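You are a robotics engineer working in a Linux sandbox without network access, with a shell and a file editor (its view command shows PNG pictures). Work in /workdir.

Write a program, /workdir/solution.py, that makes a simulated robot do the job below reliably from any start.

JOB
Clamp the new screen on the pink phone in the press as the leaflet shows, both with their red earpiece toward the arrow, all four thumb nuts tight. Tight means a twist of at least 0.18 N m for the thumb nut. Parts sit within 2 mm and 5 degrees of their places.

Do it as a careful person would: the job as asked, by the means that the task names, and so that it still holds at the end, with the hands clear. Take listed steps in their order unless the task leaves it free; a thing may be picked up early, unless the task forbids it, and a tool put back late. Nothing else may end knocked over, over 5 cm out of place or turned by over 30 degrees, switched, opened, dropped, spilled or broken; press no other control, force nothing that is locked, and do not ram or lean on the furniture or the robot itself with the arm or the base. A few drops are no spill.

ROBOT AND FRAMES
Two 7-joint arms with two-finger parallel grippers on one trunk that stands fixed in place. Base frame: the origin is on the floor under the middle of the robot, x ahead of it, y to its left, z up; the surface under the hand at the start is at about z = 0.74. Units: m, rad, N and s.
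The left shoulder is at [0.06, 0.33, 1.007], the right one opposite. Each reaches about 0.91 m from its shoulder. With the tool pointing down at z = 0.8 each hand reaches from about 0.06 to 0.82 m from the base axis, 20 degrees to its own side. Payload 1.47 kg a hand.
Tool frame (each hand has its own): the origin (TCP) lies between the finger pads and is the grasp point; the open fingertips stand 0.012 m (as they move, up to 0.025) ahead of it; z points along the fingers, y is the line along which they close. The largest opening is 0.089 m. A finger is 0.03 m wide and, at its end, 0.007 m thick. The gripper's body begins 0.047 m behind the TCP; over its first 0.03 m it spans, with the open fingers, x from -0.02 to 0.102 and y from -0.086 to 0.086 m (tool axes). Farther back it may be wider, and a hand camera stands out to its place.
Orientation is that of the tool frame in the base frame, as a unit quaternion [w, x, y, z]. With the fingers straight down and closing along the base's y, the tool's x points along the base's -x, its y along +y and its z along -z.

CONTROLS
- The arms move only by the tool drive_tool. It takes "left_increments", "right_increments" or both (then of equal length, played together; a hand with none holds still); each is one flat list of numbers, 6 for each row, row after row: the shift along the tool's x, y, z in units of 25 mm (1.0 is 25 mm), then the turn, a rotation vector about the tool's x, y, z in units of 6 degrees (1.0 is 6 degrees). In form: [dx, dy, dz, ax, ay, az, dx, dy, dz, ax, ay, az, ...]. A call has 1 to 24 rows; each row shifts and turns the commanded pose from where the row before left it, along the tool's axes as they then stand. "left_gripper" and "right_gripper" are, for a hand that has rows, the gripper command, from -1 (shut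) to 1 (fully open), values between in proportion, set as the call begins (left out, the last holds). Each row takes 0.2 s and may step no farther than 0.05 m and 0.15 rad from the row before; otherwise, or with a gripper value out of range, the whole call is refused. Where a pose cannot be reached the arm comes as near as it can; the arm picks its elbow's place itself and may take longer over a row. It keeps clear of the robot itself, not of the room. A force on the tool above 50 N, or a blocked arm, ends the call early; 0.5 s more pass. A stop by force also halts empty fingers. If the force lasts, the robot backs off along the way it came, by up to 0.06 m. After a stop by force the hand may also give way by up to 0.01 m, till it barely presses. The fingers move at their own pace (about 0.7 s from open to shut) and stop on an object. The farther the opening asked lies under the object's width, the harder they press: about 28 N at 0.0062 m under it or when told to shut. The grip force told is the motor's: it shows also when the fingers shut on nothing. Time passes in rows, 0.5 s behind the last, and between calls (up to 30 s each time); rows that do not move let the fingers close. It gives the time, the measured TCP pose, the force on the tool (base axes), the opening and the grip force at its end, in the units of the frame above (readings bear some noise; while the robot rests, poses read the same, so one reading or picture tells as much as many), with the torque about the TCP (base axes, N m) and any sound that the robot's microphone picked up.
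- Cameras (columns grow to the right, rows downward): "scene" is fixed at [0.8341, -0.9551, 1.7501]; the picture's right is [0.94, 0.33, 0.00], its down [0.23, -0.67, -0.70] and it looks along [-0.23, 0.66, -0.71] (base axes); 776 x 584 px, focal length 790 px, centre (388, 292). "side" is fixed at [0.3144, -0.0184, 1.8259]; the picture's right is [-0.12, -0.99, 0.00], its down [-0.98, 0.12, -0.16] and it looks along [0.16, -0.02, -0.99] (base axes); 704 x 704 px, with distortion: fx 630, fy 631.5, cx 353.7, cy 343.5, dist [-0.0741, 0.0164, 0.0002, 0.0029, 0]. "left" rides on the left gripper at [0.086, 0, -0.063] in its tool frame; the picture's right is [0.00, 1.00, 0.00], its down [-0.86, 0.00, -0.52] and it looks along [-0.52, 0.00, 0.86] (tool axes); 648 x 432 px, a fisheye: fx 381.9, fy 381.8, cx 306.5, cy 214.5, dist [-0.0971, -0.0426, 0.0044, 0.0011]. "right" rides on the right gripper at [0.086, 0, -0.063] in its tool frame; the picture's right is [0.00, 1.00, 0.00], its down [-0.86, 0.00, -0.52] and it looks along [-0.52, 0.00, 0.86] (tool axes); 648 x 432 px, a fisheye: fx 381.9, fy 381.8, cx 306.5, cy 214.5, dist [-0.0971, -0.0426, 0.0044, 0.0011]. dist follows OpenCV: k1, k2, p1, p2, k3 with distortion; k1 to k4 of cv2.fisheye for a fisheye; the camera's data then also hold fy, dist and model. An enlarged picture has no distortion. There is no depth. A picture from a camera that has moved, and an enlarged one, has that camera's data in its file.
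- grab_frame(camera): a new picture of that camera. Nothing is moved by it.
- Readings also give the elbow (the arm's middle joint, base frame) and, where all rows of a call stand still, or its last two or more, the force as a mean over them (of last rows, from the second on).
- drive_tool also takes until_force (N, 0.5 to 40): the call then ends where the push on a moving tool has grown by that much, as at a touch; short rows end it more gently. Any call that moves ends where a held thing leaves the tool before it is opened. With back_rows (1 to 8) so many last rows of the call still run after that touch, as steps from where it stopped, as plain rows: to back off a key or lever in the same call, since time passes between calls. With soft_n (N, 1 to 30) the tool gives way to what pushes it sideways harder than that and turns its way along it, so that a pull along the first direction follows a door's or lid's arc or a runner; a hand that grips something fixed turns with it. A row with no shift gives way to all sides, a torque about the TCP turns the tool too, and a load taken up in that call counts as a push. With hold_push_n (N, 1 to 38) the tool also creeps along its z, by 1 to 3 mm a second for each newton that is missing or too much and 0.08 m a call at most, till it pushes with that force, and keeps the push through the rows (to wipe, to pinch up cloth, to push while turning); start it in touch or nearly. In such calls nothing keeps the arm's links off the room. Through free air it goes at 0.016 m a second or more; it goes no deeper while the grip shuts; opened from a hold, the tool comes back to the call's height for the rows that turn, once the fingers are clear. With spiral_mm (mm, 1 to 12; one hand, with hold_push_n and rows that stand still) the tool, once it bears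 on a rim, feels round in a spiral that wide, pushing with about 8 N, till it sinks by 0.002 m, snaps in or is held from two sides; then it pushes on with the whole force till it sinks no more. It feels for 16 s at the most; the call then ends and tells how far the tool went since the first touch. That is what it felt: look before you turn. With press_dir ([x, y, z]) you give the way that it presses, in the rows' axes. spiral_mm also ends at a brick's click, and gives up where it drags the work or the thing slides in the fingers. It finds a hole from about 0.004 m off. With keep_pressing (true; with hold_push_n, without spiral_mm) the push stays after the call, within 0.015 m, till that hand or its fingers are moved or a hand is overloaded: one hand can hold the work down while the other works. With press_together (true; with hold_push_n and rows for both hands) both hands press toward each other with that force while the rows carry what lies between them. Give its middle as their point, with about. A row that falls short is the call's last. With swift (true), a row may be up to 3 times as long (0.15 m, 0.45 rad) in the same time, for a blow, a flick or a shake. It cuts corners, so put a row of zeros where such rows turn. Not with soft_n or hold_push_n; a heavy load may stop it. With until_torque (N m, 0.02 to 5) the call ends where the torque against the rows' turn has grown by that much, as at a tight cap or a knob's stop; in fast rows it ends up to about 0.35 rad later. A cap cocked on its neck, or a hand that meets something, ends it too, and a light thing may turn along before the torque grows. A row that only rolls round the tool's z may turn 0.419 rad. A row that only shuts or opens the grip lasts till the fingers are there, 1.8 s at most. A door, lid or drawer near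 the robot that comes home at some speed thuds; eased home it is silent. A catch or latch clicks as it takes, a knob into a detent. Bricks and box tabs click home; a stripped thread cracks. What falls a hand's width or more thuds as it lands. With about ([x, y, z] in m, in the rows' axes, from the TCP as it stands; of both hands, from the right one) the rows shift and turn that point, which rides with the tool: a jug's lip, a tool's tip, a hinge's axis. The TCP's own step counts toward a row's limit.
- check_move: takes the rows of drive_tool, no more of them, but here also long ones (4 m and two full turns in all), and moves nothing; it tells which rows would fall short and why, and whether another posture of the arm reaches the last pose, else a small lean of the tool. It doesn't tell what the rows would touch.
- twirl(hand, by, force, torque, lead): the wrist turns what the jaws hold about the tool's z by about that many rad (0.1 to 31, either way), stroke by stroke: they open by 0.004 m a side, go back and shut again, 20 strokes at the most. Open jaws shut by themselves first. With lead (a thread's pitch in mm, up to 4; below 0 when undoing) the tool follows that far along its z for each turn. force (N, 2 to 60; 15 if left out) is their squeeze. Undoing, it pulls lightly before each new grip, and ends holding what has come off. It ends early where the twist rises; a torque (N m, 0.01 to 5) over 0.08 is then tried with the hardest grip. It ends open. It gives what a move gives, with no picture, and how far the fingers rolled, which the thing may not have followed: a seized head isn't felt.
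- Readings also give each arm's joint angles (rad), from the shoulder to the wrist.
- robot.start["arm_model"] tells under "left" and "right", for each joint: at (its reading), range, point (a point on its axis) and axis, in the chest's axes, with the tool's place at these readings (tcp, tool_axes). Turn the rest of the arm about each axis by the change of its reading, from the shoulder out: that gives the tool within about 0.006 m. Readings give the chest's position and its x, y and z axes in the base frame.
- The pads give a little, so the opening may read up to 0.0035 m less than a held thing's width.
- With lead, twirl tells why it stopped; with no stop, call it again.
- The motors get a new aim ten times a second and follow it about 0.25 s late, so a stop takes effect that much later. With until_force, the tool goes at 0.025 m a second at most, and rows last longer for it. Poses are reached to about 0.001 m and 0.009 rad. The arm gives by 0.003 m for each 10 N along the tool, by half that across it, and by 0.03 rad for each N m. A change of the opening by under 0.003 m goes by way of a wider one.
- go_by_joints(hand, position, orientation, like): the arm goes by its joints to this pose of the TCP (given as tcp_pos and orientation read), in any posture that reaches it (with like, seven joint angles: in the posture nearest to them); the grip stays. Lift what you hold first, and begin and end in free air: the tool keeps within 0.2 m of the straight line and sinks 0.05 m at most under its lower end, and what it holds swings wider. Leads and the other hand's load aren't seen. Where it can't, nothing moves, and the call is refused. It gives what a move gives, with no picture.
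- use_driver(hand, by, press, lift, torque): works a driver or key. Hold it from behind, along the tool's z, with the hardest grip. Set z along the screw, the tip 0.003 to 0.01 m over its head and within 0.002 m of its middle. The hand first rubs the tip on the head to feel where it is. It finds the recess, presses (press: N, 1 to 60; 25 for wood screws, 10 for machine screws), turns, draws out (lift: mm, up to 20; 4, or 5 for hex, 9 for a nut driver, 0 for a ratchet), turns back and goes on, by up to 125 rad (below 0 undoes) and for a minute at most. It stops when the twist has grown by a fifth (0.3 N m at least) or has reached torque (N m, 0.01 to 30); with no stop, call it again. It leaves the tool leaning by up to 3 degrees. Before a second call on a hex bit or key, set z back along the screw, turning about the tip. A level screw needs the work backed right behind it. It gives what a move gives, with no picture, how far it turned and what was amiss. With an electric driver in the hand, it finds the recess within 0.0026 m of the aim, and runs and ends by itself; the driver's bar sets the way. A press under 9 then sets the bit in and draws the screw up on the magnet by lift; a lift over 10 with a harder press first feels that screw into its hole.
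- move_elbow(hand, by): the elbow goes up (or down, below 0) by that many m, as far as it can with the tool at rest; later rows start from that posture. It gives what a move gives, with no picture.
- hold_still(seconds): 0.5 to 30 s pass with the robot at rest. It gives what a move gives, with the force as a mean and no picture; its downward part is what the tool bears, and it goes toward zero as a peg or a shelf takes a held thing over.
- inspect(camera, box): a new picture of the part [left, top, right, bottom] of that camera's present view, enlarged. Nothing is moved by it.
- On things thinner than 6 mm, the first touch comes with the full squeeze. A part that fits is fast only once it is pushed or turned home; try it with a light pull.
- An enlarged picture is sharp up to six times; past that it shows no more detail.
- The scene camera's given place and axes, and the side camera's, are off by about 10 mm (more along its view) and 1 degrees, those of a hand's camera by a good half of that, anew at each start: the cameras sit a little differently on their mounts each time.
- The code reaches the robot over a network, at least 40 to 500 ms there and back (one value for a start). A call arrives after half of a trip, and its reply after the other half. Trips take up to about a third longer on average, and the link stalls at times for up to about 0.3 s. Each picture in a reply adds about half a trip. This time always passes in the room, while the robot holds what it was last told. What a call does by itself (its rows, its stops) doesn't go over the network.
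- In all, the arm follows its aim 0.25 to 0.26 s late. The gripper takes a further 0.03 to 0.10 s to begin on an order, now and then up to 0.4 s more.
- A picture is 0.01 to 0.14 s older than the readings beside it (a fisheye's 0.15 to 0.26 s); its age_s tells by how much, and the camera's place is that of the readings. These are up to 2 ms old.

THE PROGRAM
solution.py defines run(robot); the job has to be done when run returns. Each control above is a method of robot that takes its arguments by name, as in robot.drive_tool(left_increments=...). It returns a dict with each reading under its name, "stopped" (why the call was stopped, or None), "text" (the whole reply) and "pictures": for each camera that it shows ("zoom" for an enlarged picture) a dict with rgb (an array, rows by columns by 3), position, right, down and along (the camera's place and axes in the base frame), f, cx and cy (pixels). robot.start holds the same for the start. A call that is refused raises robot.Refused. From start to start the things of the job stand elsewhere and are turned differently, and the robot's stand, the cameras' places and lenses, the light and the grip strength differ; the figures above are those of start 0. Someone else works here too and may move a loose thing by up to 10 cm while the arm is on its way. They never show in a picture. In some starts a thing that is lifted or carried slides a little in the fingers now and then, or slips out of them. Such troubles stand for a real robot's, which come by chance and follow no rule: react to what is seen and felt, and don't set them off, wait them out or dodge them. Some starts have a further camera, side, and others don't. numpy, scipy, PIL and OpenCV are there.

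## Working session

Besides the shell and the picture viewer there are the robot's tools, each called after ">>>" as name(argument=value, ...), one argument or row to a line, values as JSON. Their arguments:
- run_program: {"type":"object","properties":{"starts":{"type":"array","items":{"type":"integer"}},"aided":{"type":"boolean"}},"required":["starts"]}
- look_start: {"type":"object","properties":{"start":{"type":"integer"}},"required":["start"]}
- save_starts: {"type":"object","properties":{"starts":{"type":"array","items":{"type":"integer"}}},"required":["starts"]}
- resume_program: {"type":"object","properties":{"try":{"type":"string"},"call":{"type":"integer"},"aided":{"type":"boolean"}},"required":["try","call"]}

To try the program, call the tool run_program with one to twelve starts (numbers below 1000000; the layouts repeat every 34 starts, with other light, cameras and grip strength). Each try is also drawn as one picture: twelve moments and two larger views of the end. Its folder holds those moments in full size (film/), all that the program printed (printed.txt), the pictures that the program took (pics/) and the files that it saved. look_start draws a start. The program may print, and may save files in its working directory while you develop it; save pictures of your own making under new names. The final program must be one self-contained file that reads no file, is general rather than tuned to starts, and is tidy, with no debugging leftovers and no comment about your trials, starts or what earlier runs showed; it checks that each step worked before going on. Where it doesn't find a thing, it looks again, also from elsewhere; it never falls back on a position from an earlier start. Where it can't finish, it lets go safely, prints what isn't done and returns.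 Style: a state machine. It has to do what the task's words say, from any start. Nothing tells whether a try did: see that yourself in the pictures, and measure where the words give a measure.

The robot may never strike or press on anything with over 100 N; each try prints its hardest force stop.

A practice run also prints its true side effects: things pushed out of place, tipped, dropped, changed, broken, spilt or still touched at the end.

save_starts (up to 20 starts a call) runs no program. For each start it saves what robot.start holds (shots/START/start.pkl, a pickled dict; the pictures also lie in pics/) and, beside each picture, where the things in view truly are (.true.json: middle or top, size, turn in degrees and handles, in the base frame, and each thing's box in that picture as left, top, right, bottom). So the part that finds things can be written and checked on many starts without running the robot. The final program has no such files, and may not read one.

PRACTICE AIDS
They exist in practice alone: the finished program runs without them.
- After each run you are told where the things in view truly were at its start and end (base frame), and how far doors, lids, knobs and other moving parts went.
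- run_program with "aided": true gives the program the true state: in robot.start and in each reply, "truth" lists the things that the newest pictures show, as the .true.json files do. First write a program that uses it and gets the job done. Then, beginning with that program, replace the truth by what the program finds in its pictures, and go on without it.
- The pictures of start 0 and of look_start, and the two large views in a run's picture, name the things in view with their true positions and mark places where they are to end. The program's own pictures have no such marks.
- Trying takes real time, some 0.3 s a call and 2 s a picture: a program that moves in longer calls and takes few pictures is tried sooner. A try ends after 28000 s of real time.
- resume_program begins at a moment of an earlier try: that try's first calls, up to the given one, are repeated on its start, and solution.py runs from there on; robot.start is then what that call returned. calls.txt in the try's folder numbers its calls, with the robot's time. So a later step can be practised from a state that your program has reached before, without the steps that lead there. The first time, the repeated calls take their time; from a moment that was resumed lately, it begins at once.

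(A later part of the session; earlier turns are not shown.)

```bash
cd /workdir; cat src/e_job.py
```

```text
# ---------------------------------------------------------------- the job

class State(Enum):
    SURVEY = auto()
    CALIBRATE = auto()
    NEXT_PART = auto()
    FIND = auto()
    APPROACH = auto()
    GRASP = auto()
    CARRY = auto()
    SET_ASIDE = auto()
    SEAT = auto()
    START_NUT = auto()
    RUN_DOWN = auto()
    CHECK = auto()
    TIGHTEN = auto()
    PROVE = auto()
    RECOVER = auto()
    GIVE_UP = auto()
    PARK = auto()
    END = auto()


SETBACKS_A_PART = 20
SNUG_TWIST, TIGHT_TWIST = 0.06, 0.28    # N m
PROOF_TWIST = 0.2       # N m: the 0.18 of the job, and room for the readings' noise
CONFIRMED = 0.4         # the share of a thing's edges that a view must show


class Job:
    """The state machine: each state is a method that returns the next state."""

    def __init__(self, robot):
        self.robot = robot
        self.arms = [Arm(robot, hand) for hand in ('left', 'right')]
        self.bench = Bench()
        self.views = []         # the wide views so far
        self.failed = []        # arm and tool pose of each grasp that failed
        self.setbacks = 0
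        self.calibrated = False
        self.kind = None        # the part in work
        self.pose = None        # where it is believed to be
        self.tool = None        # the pose planned for the tool
        self.seat_pose = None   # where it is to go
        self.tight = set()      # the studs whose nuts have proved tight

    def run(self):
        state = State.SURVEY
        while state is not State.END:
            try:
                state = getattr(self, state.name.lower())()
            except (Trouble, self.robot.Refused) as trouble:
                print(f'{state.name}: {trouble}')
                self.setbacks += 1
                state = {State.GIVE_UP: State.PARK, State.PARK: State.END}.get(state, State.RECOVER)
            if self.setbacks > SETBACKS_A_PART:
                self.setbacks = 0
                state = State.GIVE_UP
        missing = [kind.name for kind in STACK[len(self.bench.fitted):]]
        if len(self.tight) < len(STUDS):
            missing.append(f'{len(STUDS) - len(self.tight)} tight thumb nuts')
        print('not done: ' + ', '.join(missing) if missing else 'the screen is clamped')

    # ------------------------------------------------------------ moving

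    def move(self, arm, goal):
        arm.follow(route(arm, goal, Obstacles(self.bench)))
        if arm.read('elbow')[2] < arm.shoulder[2] - 0.03:
            arm.reading = self.robot.move_elbow(hand=arm.hand, by=0.15)
        arm.settle(goal, 4 * MM)

    def go_home(self, arm):
        try:
            if not close(arm.tool, arm.home, 0.03):
                self.move(arm, arm.home)
        finally:
            if arm.is_twisted and arm.tool[2, 3] > self.bench.z + 0.17:
                arm.untwist()

    def travel(self, arm, goal):
        """Bring an arm to a pose, after the other one has made room."""
        for other in self.arms:
            if other is not arm or (arm.is_twisted and not arm.load):
                self.go_home(other)
        self.arm = arm
        self.move(arm, goal)

    def go_and_face(self, place):
        """Point the nearer hand's camera at a place, from another side after each setback."""
        arm = min(self.arms, key=lambda arm: norm(place - arm.shoulder))
        tools = viewpoints(arm, place, Obstacles(self.bench), 1 + self.setbacks % 3)
        if tools:
            self.travel(arm, tools[self.setbacks % len(tools)])
        return bool(tools)

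    def gap(self, pose):
        """How far what is held is above a pose."""
        return (self.arm.tool @ self.arm.hold)[2, 3] - pose[2, 3]

    def lower(self, way, force):
        """Lower what is held until it touches."""
        self.arm.follow([raised(self.arm.tool, -way)], step=2 * MM, until_force=force)

    def press_down(self, poses, force, **options):
        down = (-self.arm.tool[2, :3]).tolist()
        self.arm.follow(poses, hold_push_n=force, press_dir=down, **options)

    def let_go(self, back=0.06):
        """Open the fingers a little and draw back along them."""
        arm = self.arm
        arm.open_to(self.kind.width + 2 * FINGER_ROOM)
        arm.follow([arm.drawn_in(backed(arm.tool, length)) for length in (0.015, back)], step=0.02)

    def get_clear(self):
        """Lift the hand from the work, and let go of what does not come along."""
        arm = self.arm
        if arm.load:
            lift = np.clip(self.bench.z + STUD_TOP + 0.012 - (arm.tool @ arm.hold)[2, 3], 0, 0.04)
            if not arm.follow([arm.drawn_in(raised(arm.tool, lift))], step=5 * MM, until_force=15):
                return
        if self.kind and arm.tool[2, 3] < self.bench.z + 0.13:
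            with suppress(Trouble):
                self.let_go(0.08)

    def straddle(self, nut):
        """Bring open fingers round a nut that is on its stud."""
        arm, tool = plan_nut_grip(sorted(self.arms, key=lambda arm: arm is not self.arm), nut)
        self.travel(arm, arm.drawn_in(backed(tool, 0.03)))
        arm.open_to(NUT.width + 3 * FINGER_ROOM)
        arm.settle(backed(tool, 0.015), 1.5 * MM)
        if arm.settle(tool, 0.5 * MM, step=5 * MM, until_force=5):
            raise Trouble('the fingers met something beside a nut')

    def twirl(self, angle, twist):
        """Turn a nut by an angle, or until it resists with a twist."""
        arm = self.arm
        for _ in range(8):
            arm.reading = self.robot.twirl(hand=arm.hand, by=float(np.clip(angle, 0.5, 31)),
                                           force=15, torque=twist, lead=PITCH / MM)
            angle -= abs(arm.reading['fingers rolled'])
            if angle < 1 or arm.reading['stopped']:
                break

    def twist_held(self):
        """Turn a nut on in small steps until it is tight or the fingers slip over its corners.

        Returns the highest twist that the wrist has read at rest twice running.
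        """
        arm = self.arm
        arm.open_to(0)
        last, held, narrowest = 0.0, 0.0, arm.opening
        for _ in range(40):
            arm.follow([arm.tool @ yawed(0.05)])
            twist = -arm.tool[:3, 2] @ arm.read('ft_torque')
            last, held = twist, max(held, (last + twist) / 2)
            narrowest = min(narrowest, arm.opening)
            if held >= TIGHT_TWIST or arm.opening > narrowest + 1.5 * MM:
                break
        return held

    # ------------------------------------------------------------ the press

    def nuts(self):
        return [pose for kind, pose in self.bench.fitted if kind is NUT]

    def on_studs(self, height):
        return [self.bench.press @ frame((*place, height)) for place in STUDS]

    def stack_height(self):
        return PRESS.height + sum(kind.height for kind, _ in self.bench.fitted if kind is not NUT)

    def seats(self):
        """The poses in which the part in work may go into the press."""
        if self.kind is NUT:
            free = [tip for tip in self.on_studs(STUD_TOP)
                    if all(distance(tip, nut) > 0.03 for nut in self.nuts())]
            return [tip @ yawed(yaw * DEG) for tip in free for yaw in range(0, 360, 30)]
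        return [self.bench.press @ frame((0, 0, self.stack_height()), (0, 0, k * np.pi))
                for k in range(self.kind.symmetry)]

    def is_on_stud(self):
        """Whether the part in work is an upright nut on a free stud, which is then its seat."""
        for tip in self.seats() if self.kind is NUT and tilt_of(self.pose) < 7 * DEG else []:
            x, y, z = (inv(tip) @ self.pose)[:3, 3]
            if np.hypot(x, y) < 2.5 * MM and -10 * MM < z < 4 * MM:
                self.seat_pose = tip
                return True
        return False

    # ------------------------------------------------------------ looking

    def remember(self, view):
        self.bench.take_in(view, self.bench.in_sight(view) if self.calibrated else True)
        self.views.append(view)
        return view

    def forget_part(self, views):
        """Take the part in work out of views that show it where it no longer is."""
        points = apply(self.pose, self.kind.hull)
        middle = points.mean(0)
        for view in views:
            view.blot_out(middle + (points - middle) * (1 + 6 * MM / self.kind.radius))

    def spot(self, view):
        """Where a view shows the part in work, on the bench or astray on the press.

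        Of several, the one near the place where it was last known counts.
        """
        kind, bench = self.kind, self.bench
        on_bench = bench.in_sight(view) & bench.mat()
        levels = [(BOARD_HEIGHT / 2 if kind in (NUT, PLATE) else 10 * MM, on_bench)]
        if self.pose is not None and view is self.views[-1]:
            on_press = inside(apply(bench.press, PRESS.hull), kind.radius)
            for nut in self.nuts():
                on_press &= ~bench.covered_by(NUT, nut, view)
            levels.append((max(self.stack_height() + 3 * MM, PIN_TOP), on_press))
        found = []
        for level, allowed in levels:
            for score, rough in search(kind, view, bench.z + level, allowed):
                pose, share = fit(kind, rough, view, 10 * MM, 5 * MM, 5 * DEG)
                away = 0 if self.pose is None else norm((rough - self.pose)[:2, 3])
                if (share > 0.3 and score + share > 1.2) or (kind is NUT and score > 0.85):
                    found.append((score + share - 10 * max(0.0, away - 0.02),
                                  rough if kind is NUT else pose))
        return max(found, key=lambda item: item[0])[1] if found else None

    def measure_lying(self, guess):
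        """How the part lies near a guess, and the share of its edges that confirm it."""
        kind = self.kind
        view = self.arm.look_closely(kind, guess, 12 * MM)
        pose, share = measure(kind, guess, ways_to_lie(kind, guess), view)
        if kind is NUT:
            # A view tells a small thing's distance poorly, but nothing lies below the bench.
            ray, sunk = view.ray_to(pose), self.bench.z - apply(pose, NUT.hull)[:, 2].min()
            tilt = tilt_of(pose)
            tilt = np.round(tilt / (90 * DEG)) * 90 * DEG if is_steady(pose) else tilt
            heading = np.arctan2(pose[1, 2], pose[0, 2]) * (np.sin(tilt) > 0.01)
            pose = NUT.lying(NUT.middle(pose) + ray / ray[2] * max(0.0, sunk), tilt, heading)
        return pose, share

    def measure_hold(self):
        """See how the part sits in the fingers, where it may have slid or swung."""
        arm, kind = self.arm, self.kind
        view = arm.look_closely(kind, arm.tool @ arm.hold, 14 * MM)
        tips = frame((0, 0, fingertip(kind.width) - 3 * MM))
        holds = [tips @ frame((shift * MM, 0, 0), (0, swing * DEG, 0)) @ inv(tips) @ arm.hold
                 for shift, swing in product((-1, 0, 1) * np.array(5 if kind is NUT else 12),
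                                             (-24, -10, 0, 10, 24))]
        holds += [NUT.flipped(arm.hold)] * (kind is NUT)
        guess = view.tool @ arm.hold
        pose, share = measure(kind, guess, view.tool @ holds, view)
        if share < CONFIRMED:
            raise Trouble(f'the {kind.name} does not show clearly in the fingers')
        if kind is NUT:
            # Its distance shows poorly, so the former estimate counts unless it has slid aside.
            ray, back = view.ray_to(pose), NUT.middle(guess) - NUT.middle(pose)
            trust = 1 / (1 + ((norm(np.cross(back, ray)) + MM) / (3 * MM)) ** 2)
            pose = frame(ray * (ray @ back) * trust) @ pose
        self.pose, arm.hold = pose, inv(view.tool) @ pose

    # ------------------------------------------------------------ states

    def survey(self):
        """Find the press and the leaflet roughly."""
        everywhere = np.ones(GRID.shape[:2], bool)
        found = [(score, *fit(PRESS, rough, view, 10 * MM, 4 * MM, 2 * DEG))
                 for view in [self.remember(arm.look()) for arm in self.arms]
                 for score, rough in search(PRESS, view, BENCH_Z, everywhere)[:3]]
        score, pose, share = max(found, key=lambda f: 2 * f[0] + f[2], default=(0, None, 0))
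        self.bench.find_leaflet()
        if score < 0.85 or share < 0.5 or self.bench.leaflet is None:
            raise Trouble('the press or the leaflet is not in sight')
        yaw = np.arctan2(pose[1, 0], pose[0, 0])
        self.bench.press = frame((*pose[:2, 3], BENCH_Z), (0, 0, yaw))
        return State.CALIBRATE

    def calibrate(self):
        """Look at the press from several sides with each hand, and adjust cameras and press."""
        bench, enlarged = self.bench, []
        for arm in self.arms:
            self.go_home(arm)
        for arm in self.arms[::-1]:
            for tool in viewpoints(arm, bench.press[:3, 3], Obstacles(bench), 5):
                self.travel(arm, tool)
                enlarged.append(arm.look_closely(PRESS, bench.press, 20 * MM))
                self.views.append(arm.look())
        for _ in range(2):
            bench.press, error = calibrate(enlarged, bench.press)
        if error > 0.3 * MM:
            raise Trouble('the views of the press do not agree')
        bench.z, bench.detail[:] = bench.press[2, 3], 0
        for view in self.views:
            bench.take_in(view, ageing=1.0)
        bench.find_leaflet()
        self.calibrated = True
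        return State.NEXT_PART

    def next_part(self):
        parts = STACK + [NUT] * len(STUDS)
        self.setbacks, self.failed, self.pose = 0, [], None
        if len(self.bench.fitted) == len(parts):
            return State.TIGHTEN
        self.kind = parts[len(self.bench.fitted)]
        return State.FIND

    def new_views(self):
        """Look over the bench patch by patch, beginning where the part was last known."""
        last = self.bench.press if self.pose is None else self.pose
        patches = [np.array([x, y, self.bench.z])
                   for x, y in product((0.4, 0.6, 0.8), np.linspace(-0.35, 0.45, 5))]
        for place in sorted(patches + [last[:3, 3]], key=lambda p: norm(p - last[:3, 3])):
            if self.go_and_face(place):
                yield self.remember(self.arm.look())

    def find(self):
        """Seek the part in the views so far, newest first, then in new ones."""
        for view in chain(self.views[::-1], self.new_views()):
            pose = self.spot(view)
            if pose is not None:
                self.pose = pose
                return State.APPROACH
        raise Trouble(f'the {self.kind.name} is nowhere in sight')

    def choose_grasp(self, view, inertia):
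        """The arm and tool pose to take the part with, or None twice.

        What lies round the part counts only once a view has shown it from nearby. If it then
        seems to leave no room, the fingers feel their way.
        """
        hull = apply(self.pose, self.kind.hull)
        ignored = [inside(hull, 0.07)] if view is None else [
            self.bench.covered_by(self.kind, self.pose, view), inside(hull, 0.02)]
        for cells in ignored:
            arm, tool = plan_grasp(self.arms, self.kind, self.pose, self.seats(),
                                   Obstacles(self.bench, cells), self.failed, inertia)
            if arm:
                break
        return arm, tool

    def approach(self):
        """Hover over the part and measure it there, until the planned grasp lies right ahead."""
        kind, view = self.kind, None
        for attempt in range(6):
            arm, self.tool = self.choose_grasp(view, attempt ** 2 + 1 if view else 0)
            if arm:
                hover = arm.drawn_in(backed(self.tool, HOVER))
                if view and arm is self.arm and close(arm.tool, hover, 0.03):
                    return State.GRASP
                self.failed.append((arm, self.tool))
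                self.travel(arm, hover)
                self.failed.pop()
            elif view or not self.go_and_face(self.pose[:3, 3]):
                raise Trouble(f'the {kind.name} lies where no grasp fits')
            view = self.remember(self.arm.look())
            rough = self.spot(view)
            if rough is not None and norm(kind.middle(rough) - kind.middle(self.pose)) > 0.03:
                self.forget_part(self.views[:-1])
                self.pose, view = rough, None
                continue
            pose, share = self.measure_lying(self.pose if rough is None else rough)
            if share < (0.62 if rough is None else CONFIRMED):
                self.forget_part(self.views)
                raise Trouble(f'the {kind.name} is no longer there')
            self.pose = pose
            if self.is_on_stud():
                self.setbacks += 1
                return State.RUN_DOWN
        raise Trouble(f'no steady view of the {kind.name}')

    def grasp(self):
        """Make sure that the part is still there, take it and lift it."""
        arm, kind = self.arm, self.kind
        self.failed.append((arm, self.tool))
        arm.open_to(kind.width + 2 * FINGER_ROOM)
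        arm.settle(backed(self.tool, LAST_LOOK), 0.8 * MM, until_force=5)
        view = arm.look_closely(kind, self.pose, 12 * MM)
        seen, share = fit_closely(kind, self.pose, view)
        shift = np.cross(kind.middle(seen) - kind.middle(self.pose), view.ray_to(seen))
        if share < 0.2 or (share > 0.5 and norm(shift) > 3.5 * MM):
            self.forget_part(self.views)
            raise Trouble(f'the {kind.name} has been moved')
        if arm.settle(self.tool, 0.5 * MM, step=3 * MM, until_force=4):
            # Leave room for the fingertips, which swing forward as they close.
            swing = fingertip(kind.width) - fingertip(arm.opening)
            arm.follow([backed(arm.tool, swing + 0.5 * MM)])
            short = kind.middle(inv(arm.tool) @ self.pose)[2] - fingertip(kind.width)
            if short > MM and distance(arm.tool, self.tool) > 3 * MM:
                raise Trouble(f'the fingers met something beside the {kind.name}')
        arm.open_to(0)
        if abs(arm.opening - kind.width) > 4 * MM:
            raise Trouble(f'the fingers did not close on the {kind.name}')
        arm.load, arm.hold = kind, inv(arm.tool) @ self.pose
        self.forget_part(self.views)
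        lifted = raised(arm.tool, 0.008)
        clear = backed(lifted, 0.017 + 0.05 * np.sin(slant(lifted)))
        if arm.follow([arm.drawn_in(lifted), arm.drawn_in(clear)], step=5 * MM, until_force=15):
            arm.open_to(kind.width + 2 * FINGER_ROOM)
            raise Trouble(f'the {kind.name} is held fast')
        self.failed.pop()
        return State.CARRY

    def carry(self):
        """Decide by the hold whether the part can go straight to the press."""
        arm = self.arm
        try:
            self.measure_hold()
        except Trouble:
            return State.SET_ASIDE
        self.seat_pose = plan_seating(arm, self.kind, arm.hold, self.seats(), Obstacles(self.bench))
        return State.SET_ASIDE if self.seat_pose is None else State.SEAT

    def set_aside(self):
        """Put the part down where either hand can take it anew."""
        arm = self.arm
        self.setbacks += 1
        tool = plan_setting_aside(arm, self.arms, self.bench, Obstacles(self.bench))
        self.travel(arm, raised(tool, 0.03))
        self.lower(0.038, 4)
        self.pose = arm.tool @ arm.hold
        self.let_go()
        return State.APPROACH

    def seat(self):
        """Line the part up just over the pins or studs, and lower it home."""
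        arm, kind, seat = self.arm, self.kind, self.seat_pose
        entry = self.bench.z + (STUD_TOP if kind in (PLATE, NUT) else PIN_TOP) - seat[2, 3]
        self.travel(arm, raised(seat, entry + 0.012) @ inv(arm.hold))
        self.measure_hold()
        for _ in range(3):
            if plan_seating(arm, kind, arm.hold, [seat], Obstacles(self.bench)) is None:
                self.setbacks += 1
                return State.CARRY
            arm.settle(raised(seat, entry + 3 * MM) @ inv(arm.hold), 0.3 * MM, until_force=4)
            self.measure_hold()
            miss = inv(seat) @ self.pose
            if norm(miss[:2, 3]) < 0.8 * MM and askew(kind, miss) * kind.radius < 1 * MM:
                break
        self.lower(self.gap(seat) + 2.5 * MM, 4 if kind is NUT else 5)
        for way in ({'soft_n': 1.5}, {'spiral_mm': 3}) if kind is not NUT else ():
            if self.gap(seat) > 1.8 * MM:
                self.press_down([arm.tool] * 8, 6, **way)
                self.measure_hold()
        if abs(self.gap(seat)) > 3.5 * MM:
            raise Trouble(f'the {kind.name} does not go into its place')
        if kind is NUT:
            return State.START_NUT
        self.let_go()
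        return State.CHECK

    def start_nut(self):
        """Press and turn the nut onto its thread, and try it with a light pull."""
        arm = self.arm
        self.press_down([arm.tool], 5)
        axis = frame((arm.tool @ arm.hold)[:3, 3])
        self.press_down([axis @ yawed(-turn) @ inv(axis) @ arm.tool
                         for turn in np.linspace(0, START_TURN, 6)[1:]], 4)
        if self.gap(self.seat_pose) < -4 * MM:
            arm.hold = NUT.flipped(arm.hold)
            raise Trouble('the nut slides over the thread, so it is upside down')
        self.pose = arm.tool @ arm.hold
        if not arm.follow([raised(arm.tool, 9 * MM)], step=1 * MM, until_force=7):
            raise Trouble('the nut has not caught its thread')
        self.let_go(0.03)
        return State.RUN_DOWN

    def run_down(self):
        """Turn the nut down, but not onto the plate: one nut alone would tip it."""
        nut = raised(self.seat_pose, min(0.0, (self.pose - self.seat_pose)[2, 3]))
        way = nut[2, 3] - self.bench.z - self.stack_height()
        self.straddle(nut)
        stiffness = 1 + min(self.setbacks, 3) / 2
        self.twirl((way - 0.7 * MM) / PITCH * 2 * np.pi, stiffness * SNUG_TWIST)
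        self.let_go()
        return State.CHECK

    def check(self):
        """Look whether the part sits in its place."""
        kind, seat = self.kind, self.seat_pose
        place = raised(seat, self.bench.z + self.stack_height() - seat[2, 3])
        others = [raised(place, z * MM) for z in (6, 12, 18)] + [NUT.flipped(place)] * (kind is NUT)
        view = self.arm.look_closely(kind, place, 12 * MM)
        self.pose, share = measure(kind, place, others, view)
        miss = inv(place) @ self.pose
        if (share < CONFIRMED or norm(miss[:2, 3]) > 1.7 * MM or miss[2, 3] > 3 * MM
                or askew(kind, miss) > 4.5 * DEG):
            if share >= CONFIRMED and self.is_on_stud():
                self.setbacks += 1
                return State.RUN_DOWN
            raise Trouble(f'the {kind.name} does not sit right')
        if kind in (PHONE, SCREEN) and not shows_earpiece(kind, self.pose, view):
            raise Trouble(f'the {kind.name} shows no earpiece toward the arrow')
        self.bench.fitted.append((kind, place))
        print(f'the {kind.name} is in place')
        return State.NEXT_PART

    def tighten(self):
        """Go round the nuts crosswise, first snug, then tight."""
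        self.tight.clear()
        for twist, nut in product((SNUG_TWIST, TIGHT_TWIST), self.on_studs(self.stack_height())):
            self.straddle(nut)
            self.twirl(25, twist)
            self.let_go(0.025)
        return State.PROVE

    def prove(self):
        """Feel each nut's twist, and go over those again that do not hold enough."""
        for stud, nut in enumerate(self.on_studs(self.stack_height())):
            if stud not in self.tight:
                self.straddle(nut)
                twist = self.twist_held()
                self.let_go(0.025)
                print(f'thumb nut {stud + 1} holds {twist:.2f} N m')
                if twist >= PROOF_TWIST:
                    self.tight.add(stud)
        if len(self.tight) == len(STUDS):
            return State.PARK
        self.setbacks += 3
        return State.PROVE

    def recover(self):
        """Get the hand clear, and take the work up again from what is now known."""
        arm = self.arm
        if not self.calibrated:
            for arm in self.arms:
                arm.follow([arm.drawn_in(frame((-0.03, -arm.side * 0.02, 0.03)) @ arm.tool)])
            return State.SURVEY
        self.get_clear()
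        if self.setbacks % 4 == 3:
            self.go_home(arm)
        if arm.load:
            return State.CARRY if self.setbacks % 4 else State.SET_ASIDE
        if len(self.nuts()) == len(STUDS):
            return State.TIGHTEN
        self.remember(arm.look())
        return State.FIND

    def give_up(self):
        """Let go, and put down what is held."""
        self.get_clear()
        if self.arm.load:
            self.set_aside()
        return State.PARK

    def park(self):
        for arm in self.arms if self.bench.press is not None else ():
            self.go_home(arm)
        return State.END


def askew(kind, miss):
    """The angle by which a part is off its place; a round one may be turned about its axis."""
    return norm(turn_of(miss)) if kind.symmetry else tilt_of(miss)


def run(robot):
    Job(robot).run()
```

```bash
cd /workdir; cat src/c_arm.py src/d_plan.py
```

```text
# ---------------------------------------------------------------- an arm

DOWN = np.diag([-1.0, 1.0, -1.0, 1.0])      # the fingers straight down, at yaw zero
WRIST_BACK, WRIST_ASIDE = 0.2467, 0.076     # from the TCP to the middle of the wrist
REACH = 0.646                               # from the shoulder to the middle of the wrist
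WRIST_TURNS = (35 * DEG, 325 * DEG)         # the tool's yaw against the arm, clear of the stops
FULL_OPENING = 0.0889
HALF_FINGER = 15 * MM
EYE = np.array([0.086, 0.0, -0.063])        # the camera in the tool's frame


class Trouble(Exception):
    """A step did not go as planned."""


def fingertip(opening):
    """How far the fingertips stand ahead of the TCP; they swing forward as they close."""
    return np.sqrt(0.055 ** 2 - (opening / 2 - 0.0089) ** 2) - 0.0298


def finger_points(opening):
    tip, half = fingertip(opening), opening / 2
    return np.array([(x, side * (half + out * MM), tip - back * MM) for side in (1, -1)
                     for x in np.linspace(-HALF_FINGER, HALF_FINGER, 7)
                     for out, back in [(0, 0), (3.5, 0), (7, 0), (0, 12), (9, 12), (11, 25)]])


def body_points(opening):
    """Points on the finger links, the camera, the gripper's body and the wrist."""
    tip, half = fingertip(opening), opening / 2
    points = [(x, side * (half + out), tip - back) for side in (1, -1) for x in (-0.015, 0.015)
              for out, back in [(0.025, 0.04), (0.042, 0.055), (0.042, 0.07)]]
    points += list(product((0.04, 0.07, 0.104), (-0.022, 0.022), (-0.047, -0.1)))
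    points += [(radius * np.cos(a), 1.15 * radius * np.sin(a), z) for a in np.arange(12) * 30 * DEG
               for radius, z in [(0.04, -0.08), (0.045, -0.13), (0.05, -0.19), (0.055, -0.26)]]
    points += [(0.055 * np.cos(a) - WRIST_ASIDE, y, 0.055 * np.sin(a) - WRIST_BACK)
               for a in np.arange(8) * 45 * DEG for y in (-0.05, 0.05)]
    return np.array(points)


def slant(tool):
    """How far the fingers are from pointing straight down."""
    return np.pi - tilt_of(tool)


def split(tool):
    """A tool pose as its place, its lean from the vertical and its yaw."""
    axis = np.cross((0, 0, -1), tool[:3, 2])
    lean = axis * np.arctan2(norm(axis), -tool[2, 2]) / max(norm(axis), 1e-9)
    upright = frame(turn=-lean) @ tool @ DOWN
    return tool[:3, 3], lean, np.arctan2(upright[1, 0], upright[0, 0])


def joined(place, lean, yaw):
    return frame(place, lean) @ yawed(yaw) @ DOWN


def backed(tool, length):
    return tool @ frame((0, 0, -length))


class Arm:
    def __init__(self, robot, hand):
        self.robot, self.hand, self.reading = robot, hand, robot.start
        self.side = 1 if hand == 'left' else -1
        self.shoulder = np.add(robot.start['chest position'],
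                               robot.start['arm_model'][hand]['point'][0])
        self.home = joined(self.shoulder + (0.5, self.side * 0.19, -0.06), np.zeros(3), np.pi)
        self.camera = Camera(robot.start['pictures'][hand], self.tool)
        self.load = None        # the kind in the fingers
        self.hold = None        # its pose in the tool's frame

    def read(self, name):
        return self.reading[f'{self.hand}_{name}']

    @property
    def tool(self):
        w, x, y, z = self.read('orientation')
        return frame(self.read('tcp_pos'), Rotation.from_quat((x, y, z, w)).as_rotvec())

    @property
    def opening(self):
        return self.read('opening')

    @property
    def is_twisted(self):
        """Whether the upper arm or the forearm is rolled over, which costs reach."""
        joints = self.read('joint angles')
        return abs(joints[2]) > 1.4 or abs(joints[4]) > 1.8

    def untwist(self):
        like = [-self.side * self.bearing(self.tool), 0.3, 0, 1.6, 0, 1.3,
                self.wrist_turn(self.tool) - np.pi]
        self.reading = self.robot.go_by_joints(hand=self.hand, position=self.read('tcp_pos'),
                                               orientation=self.read('orientation'), like=like)

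    def stretch(self, tool):
        """The distance from the shoulder to the wrist that a tool pose takes."""
        x, y, z = apply(inv(backed(tool, WRIST_BACK)), self.shoulder)
        return np.hypot(z, np.hypot(x, y) - WRIST_ASIDE)

    def bearing(self, tool):
        x, y, _ = backed(tool, WRIST_BACK)[:3, 3] - self.shoulder
        return np.arctan2(y, x)

    def wrist_turn(self, tool):
        return self.side * (split(tool)[2] - self.bearing(tool)) % (2 * np.pi)

    def reaches(self, tool, spare=0.0):
        other_shoulder = self.shoulder * (1, -1, 1)
        return (0.25 < self.stretch(tool) <= REACH - spare
                and norm(backed(tool, WRIST_BACK)[:3, 3] - other_shoulder) > 0.35
                and WRIST_TURNS[0] < self.wrist_turn(tool) < WRIST_TURNS[1])

    def drawn_in(self, tool):
        """The pose, shifted toward the shoulder as far as the arm's reach demands."""
        inward = -np.array([np.cos(self.bearing(tool)), np.sin(self.bearing(tool)), 0])
        for _ in range(150):
            if self.stretch(tool) <= REACH:
                break
            tool = frame(inward * 2 * MM) @ tool
        return tool

    def sweep(self, start, goal):
        """The poses from start to goal, with the wrist turning the way that avoids its stops."""
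        now = self.read('joint angles')[6] + np.pi
        turn = now + (self.wrist_turn(start) - now + np.pi) % (2 * np.pi) - np.pi
        (place, lean, yaw), (place_to, lean_to, _) = split(start), split(goal)
        yaw_to = (yaw + self.side * (self.wrist_turn(goal) - turn)
                  + self.bearing(goal) - self.bearing(start))
        count = int(max(distance(start, goal) / 0.03,
                        (abs(yaw_to - yaw) + norm(lean_to - lean)) / 0.12)) + 1
        return [self.drawn_in(joined(place + (place_to - place) * t, lean + (lean_to - lean) * t,
                                     yaw + (yaw_to - yaw) * t))
                for t in np.linspace(0, 1, count + 1)]

    def follow(self, poses, step=0.04, **options):
        """Drive through the poses; returns whether a touch that was asked for ended the move."""
        rows, aims, last = [], [], self.tool
        for pose in poses:
            move = inv(last) @ pose
            count = int(max(norm(move[:3, 3]) / step, norm(turn_of(move)) / 0.14)) + 1
            turn = turn_of(move) / count
            rows += [np.r_[frame(turn=-k * turn)[:3, :3] @ move[:3, 3] / count / 0.025,
                           turn / (6 * DEG)] for k in range(count)]
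            aims += [last @ frame(move[:3, 3] * (k + 1) / count, turn * (k + 1))
                     for k in range(count)]
            last = pose
        for first in range(0, len(rows), 24):
            options[f'{self.hand}_increments'] = np.ravel(rows[first:first + 24]).tolist()
            self.reading = self.robot.drive_tool(**options)
            if self.load and self.opening < self.load.width - 8 * MM:
                name, self.load = self.load.name, None
                raise Trouble(f'the {name} has left the fingers')
            if self.reading['stopped']:
                if {'until_force', 'hold_push_n'} & set(options):
                    return True
                raise Trouble(f"the {self.hand} arm stopped: {self.reading['stopped']}")
            if 'hold_push_n' not in options and not close(self.tool, aims[:first + 24][-1], 0.02):
                raise Trouble(f'the {self.hand} arm cannot follow its way')
        return False

    def settle(self, goal, within=0.4 * MM, **options):
        """Close in on a pose by the readings; returns whether a touch came first."""
        for attempt in range(10):
            miss = inv(self.tool) @ goal
            shift, turn = miss[:3, 3], turn_of(miss)
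            allowed = within * (1 + 0.15 * attempt)
            if norm(shift * (1, 1, 0.6)) < allowed and norm(turn) < 18 * allowed:
                break
            gain = 0.75 if attempt else 1.0
            if self.follow([self.tool @ frame(gain * shift, gain * turn)], **options):
                return True
        if distance(self.tool, goal) > 3 * MM + within:
            raise Trouble(f'the {self.hand} arm falls short of its aim')
        return False

    def open_to(self, opening):
        command = float(np.clip(2 * opening / FULL_OPENING - 1, -1, 1))
        self.load = None
        self.reading = self.robot.drive_tool(**{f'{self.hand}_increments': [0.0] * 6,
                                                f'{self.hand}_gripper': command})

    def view_of(self, picture):
        return View(picture, self.camera, self.read('tcp_pos'), self.opening)

    def look(self):
        self.reading = self.robot.hold_still(seconds=0.5)
        return self.view_of(self.robot.grab_frame(camera=self.hand)['pictures'][self.hand])

    def look_closely(self, kind, pose, margin):
        """An enlarged view of a thing that is expected at a pose."""
        self.reading = self.robot.hold_still(seconds=0.5)
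        rays = apply(inv(self.tool @ self.camera.mount) @ pose, kind.hull)
        pixels = to_pixels(self.camera.lens, rays)
        pad = margin * self.camera.lens['f'] / norm(rays, axis=1).mean()
        size = self.camera.size
        half = np.minimum(np.ptp(pixels, axis=0).max() / 2 + pad, size / 2)
        middle = np.clip((pixels.min(0) + pixels.max(0)) / 2, half, size - half)
        box = [int(v) for v in (*(middle - half), *(middle + half))]
        return self.view_of(self.robot.inspect(camera=self.hand, box=box)['pictures']['zoom'])


# ---------------------------------------------------------------- planning

HOVER = 0.07            # from where a thing is measured before it is grasped
LAST_LOOK = 0.025       # and from where it is looked at once more
FINGER_ROOM = 4.5 * MM  # between each open finger and the thing
LOOSE_TOP = 45 * MM     # no loose thing stands higher over the bench, wherever it is moved
START_TURN = 0.65       # rad by which a nut is turned onto its thread before it is let go
LEANS = (-30 * DEG, 55 * DEG)   # of the tool close to the bench; above zero, its camera rises
# The tilts at which a part comes to rest, from how far off it finds each, and the work left then.
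RESTS = [(0.0, 45 * DEG, 0), (90 * DEG, 12 * DEG, 8), (180 * DEG, 40 * DEG, 25)]


class Obstacles:
    """The bench's heights, widened for the fingers, for the hand's body and for travel."""

    def __init__(self, bench, without=None):
        heights = bench.heights(without)
        self.bench = bench
        self.near, self.wide = grown(heights, 2 * MM), grown(heights, 8 * MM)
        self.far = np.maximum(grown(heights, 18 * MM), bench.z + LOOSE_TOP)

    def finger_gap(self, tool, opening):
        points = apply(tool, finger_points(opening))
        return (points[:, 2] - look_up(self.near, points)).min()

    def leaflet_gap(self, tool, opening):
        return self.bench.leaflet_gap(apply(tool, hand_points(opening)))

    def body_is_clear(self, tool, opening):
        points = apply(tool, body_points(opening))
        return ((points[:, 2] - look_up(self.wide, points)).min() > 4 * MM
                and self.leaflet_gap(tool, opening) > 0)

    def block_view(self, tool, place):
        points = np.linspace(place + 8 * MM * UP, apply(tool, EYE), 30)
        return (points[:, 2] < look_up(self.wide, points)).any()

    def way_is_clear(self, poses, points):
        swept = np.vstack([apply(pose, points) for pose in poses])
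        return min((swept[:, 2] - look_up(self.far, swept)).min(),
                   self.bench.leaflet_gap(swept)) > 12 * MM


def hand_points(opening):
    return np.vstack([finger_points(opening), body_points(opening)])


def route(arm, goal, obstacles):
    """The lowest clear way to a pose: up, across and down."""
    start, points = arm.tool, hand_points(arm.opening)
    if arm.load:
        points = np.vstack([points, apply(arm.hold, arm.load.hull)])
    for z in min(start[2, 3], goal[2, 3]) + np.arange(0, 0.4, 0.005):
        across = arm.sweep(*(arm.drawn_in(raised(end, max(0, z - end[2, 3])))
                             for end in (start, goal)))
        between = [(a + b) / 2 for a, b in zip(across, across[1:])]
        if obstacles.way_is_clear(across + between, points):
            return across + [goal]
    raise Trouble('there is no clear way')


def viewpoints(arm, target, obstacles, count):
    """Tool poses that look at a point from directions as unlike as the arm can reach."""
    points, options = hand_points(FULL_OPENING), []
    for yaw, pitch, roll in product(range(0, 360, 20), (-10, 10, 30), (-18, 0, 18)):
        turned = yawed(yaw * DEG) @ DOWN @ frame(turn=(roll * DEG, pitch * DEG, 0))
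        camera = turned @ arm.camera.mount
        for length in (0.22, 0.27, 0.32):
            tool = frame(target - camera[:3, 3] - length * camera[:3, 2]) @ turned
            if arm.reaches(tool, 0.015) and obstacles.way_is_clear([raised(tool, -0.02)], points):
                cost = 4 * length + 0.1 * (slant(tool) - camera[2, 2])
                options.append((np.r_[2 * tool[2, :2], tool[:2, 0]], cost, tool))
                break
    chosen = []
    while options and len(chosen) < count:
        chosen.append(max(options, key=lambda option: min(
            [norm(option[0] - other[0]) for other in chosen] + [2]) - option[1]))
        options = [option for option in options if option is not chosen[-1]]
    return sorted((tool for _, _, tool in chosen), key=arm.wrist_turn)


def plan_seating(arm, kind, hold, seats, obstacles, spare=0.0):
    """The seat that suits this arm and hold best; None if none does."""
    if slant(hold) > (35 if kind is NUT else 63) * DEG:
        return None
    tool_in_part, opening, options = inv(hold), kind.width + 2 * FINGER_ROOM, []
    for seat in seats:
        tools = [seat @ yawed(-turn) @ tool_in_part for turn in {0, START_TURN * (kind is NUT)}]
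        if all(arm.reaches(raised(tool, 0.012), spare) and obstacles.body_is_clear(tool, opening)
               and obstacles.finger_gap(tool, opening) > -2 * MM for tool in tools):
            # Far studs go first, while it is still open which arm brings the next nut.
            far = norm(seat[:3, 3] - arm.shoulder) if kind is NUT else 0
            options.append((max(abs(arm.wrist_turn(tool) - np.pi) - 30 * far
                                + 40 * max(0.0, arm.stretch(tool) - 0.63) for tool in tools), seat))
    return min(options, key=lambda option: option[0])[1] if options else None


def plan_release(kind, hold):
    """The cost and the tool's lean of putting a part down as nearly upright as its hold allows.

    A nut that is upside down thus comes to lie on its rim, and from there upright.
    """
    level = np.arctan2(hold[0, 2], -hold[2, 2])
    part, fingers, options = apply(hold, kind.hull), finger_points(kind.width), []
    for lean in [np.clip(level, *LEANS), *np.linspace(*LEANS, 18)]:
        up = np.array([np.sin(lean), 0, -np.cos(lean)])
        tilt = np.arccos(np.clip(up @ hold[:3, 2], -1, 1))
        drop = max(0.0, (part @ up).min() - (fingers @ up).min())
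        cost = abs(lean) / (45 * DEG) + drop / (2 * MM)
        options += [(cost + work + abs(tilt - rest) / (15 * DEG), lean)
                    for rest, leeway, work in RESTS if abs(tilt - rest) < leeway]
    return min(options, default=(np.inf, 0.0))


def grips(kind, pose):
    """Tool poses that hold a part, with their costs.

    The tool may lean on a round part, and stay more upright than a flat one that lies aslant.
    """
    if kind in (NUT, PLATE):
        leans = [sign * lean for lean in (3, 6, 12, *range(20, 180, 10)) for sign in (1, -1)]
        ways = [(0, 0, shift, abs(shift) / 4) for shift in (0, 4, -4, 8, -8)]
        ways += [(0, lean, shift, abs(shift) / 5) for lean in leans for shift in (0, 9, -9)]
        yaws = range(0, 360, 10)
    else:
        ways = [(roll, 0, shift, abs(shift) / 12 + abs(roll) / 4)
                for roll in range(-30, 31, 6) for shift in np.linspace(-45, 45, 13)]
        yaws = (0, 180)
    for yaw, (roll, lean, shift, cost) in product(yaws, ways):
        depth = kind.overlap - fingertip(kind.width) + kind.width / 2 * np.sin(abs(roll) * DEG)
        tool = (pose @ frame(kind.waist * UP, yaw * DEG * UP) @ DOWN
                @ frame(turn=(roll * DEG, lean * DEG, 0)) @ frame((shift * MM, 0, depth)))
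        if slant(tool) < 63 * DEG:
            yield cost + abs(lean) / 18 + slant(tool) / (36 * DEG), tool


def fit_grip(kind, pose, tool, obstacles):
    """A grip, raised over what lies beside the part, and what that costs."""
    wide = kind.width + 2 * FINGER_ROOM
    lift = max(0.0, 0.5 * MM - min(obstacles.finger_gap(tool, opening)
                                   for opening in (wide, kind.width)))
    tool = raised(tool, lift)
    hold = inv(tool) @ pose
    aside, _, ahead = kind.middle(hold)
    if kind not in (NUT, PLATE):
        ahead += kind.width / 2 * abs(hold[2, 1])       # to its farther edge
    if (ahead > fingertip(kind.width) - kind.overlap * (1 - abs(pose[2, 2])) / 2
            or kind in (NUT, PLATE) and abs(aside) > HALF_FINGER - 2 * MM
            or not all(obstacles.body_is_clear(step, wide) and obstacles.finger_gap(step, wide) > 0
                       for step in (backed(tool, back) for back in np.linspace(0, HOVER, 6)))):
        return tool, np.inf
    return tool, (4 * lift / kind.overlap + 250 * max(0.0, 0.02 - obstacles.leaflet_gap(tool, wide))
                  + 3 * obstacles.block_view(backed(tool, LAST_LOOK), kind.middle(pose)))


def plan_grasp(arms, kind, pose, seats, obstacles, failed, inertia):
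    """The best arm and tool pose to take a part with, or None twice if no grasp fits.

    Grasps that have failed cost more, and so does, by the inertia, leaving the present hover.
    """
    best = (np.inf, None, None)
    for cost, tool in sorted(grips(kind, pose), key=lambda grip: grip[0]):
        if cost > best[0]:
            break
        if not any(arm.reaches(tool) for arm in arms):
            continue
        tool, extra = fit_grip(kind, pose, tool, obstacles)
        hold = inv(tool) @ pose
        for arm in arms:
            if cost + extra >= best[0] or not (arm.reaches(tool)
                                               and arm.reaches(backed(tool, HOVER / 3))):
                continue
            total = (cost + extra + 0.5 * abs(arm.wrist_turn(tool) - np.pi)
                     + 40 * max(0.0, arm.stretch(tool) - 0.6, (0.42 - arm.stretch(tool)) / 2)
                     + 60 * max(0.0, -arm.side * tool[1, 3] - 0.18)
                     + inertia * (not close(arm.tool, backed(tool, HOVER), 0.03))
                     + 6 * sum(hand is arm and close(other, tool, 0.03) for hand, other in failed))
            if total < best[0] and plan_seating(arm, kind, hold, seats, obstacles, 8 * MM) is None:
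                total += 4 + plan_release(kind, hold)[0]
            best = min(best, (total, arm, tool), key=lambda plan: plan[0])
    return best[1:]


def plan_nut_grip(arms, nut):
    """The first arm that reaches a nut on its stud, and its tool pose, leaning only if it must."""
    middle = NUT.middle(nut)
    for lean, arm in product(np.arange(8) * DEG, arms):
        turned = joined(middle, np.zeros(3), arm.bearing(frame(middle)) + np.pi)
        tool = backed(turned @ frame(turn=(0, lean, 0)), fingertip(NUT.width) - 5 * MM)
        if arm.reaches(tool, 0.01):
            return arm, tool
    raise Trouble('no arm reaches a stud')


def plan_setting_aside(arm, arms, bench, obstacles):
    """The tool's pose to put its load down on the bare mat, within easy reach of both arms."""
    kind = arm.load
    leaning = DOWN @ frame(turn=(0, plan_release(kind, arm.hold)[1], 0))
    points = apply(leaning, np.vstack([apply(arm.hold, kind.hull), finger_points(kind.width)]))
    leaning[:3, 3] = -np.r_[kind.middle(leaning @ arm.hold)[:2], points[:, 2].min()]
    room = cv2.distanceTransform((bench.heights() < bench.z + MM).astype(np.uint8),
                                 cv2.DIST_L2, 5)[::5, ::5] * CELL
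    shoulders = np.array([other.shoulder for other in arms])

    def awkwardness(tool):
        part = tool @ arm.hold
        side = part[:3, 2] + UP / 2     # from where it will be taken again
        stretch = norm(part[:3, 3] + WRIST_BACK * side / norm(side) - shoulders, axis=1).min()
        return (abs(arm.wrist_turn(tool) - np.pi) / 2 + 10 * abs(stretch - 0.5)
                + (kind is not NUT) * norm(turn_of(inv(bench.press) @ part)))

    for margin in (0.06, 0.04, 0.025, 0.01):
        places = GRID[::5, ::5][room > kind.radius + margin]
        for place in sorted(places, key=lambda p: norm(p - arm.tool[:2, 3])):
            if norm(place - shoulders[:, :2], axis=1).max() > 0.66 or abs(place[1]) > 0.18:
                continue
            tools = [frame((*place, bench.z), k * 15 * DEG * UP) @ leaning for k in range(24)]
            for tool in sorted(tools, key=awkwardness):
                if (arm.reaches(tool, 0.02) and abs(arm.wrist_turn(tool) - np.pi) < 120 * DEG
                        and arm.stretch(tool) > 0.35
                        and obstacles.body_is_clear(raised(tool, 2 * MM), arm.opening)):
                    return tool
    raise Trouble(f'there is no free place for the {kind.name}')
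```

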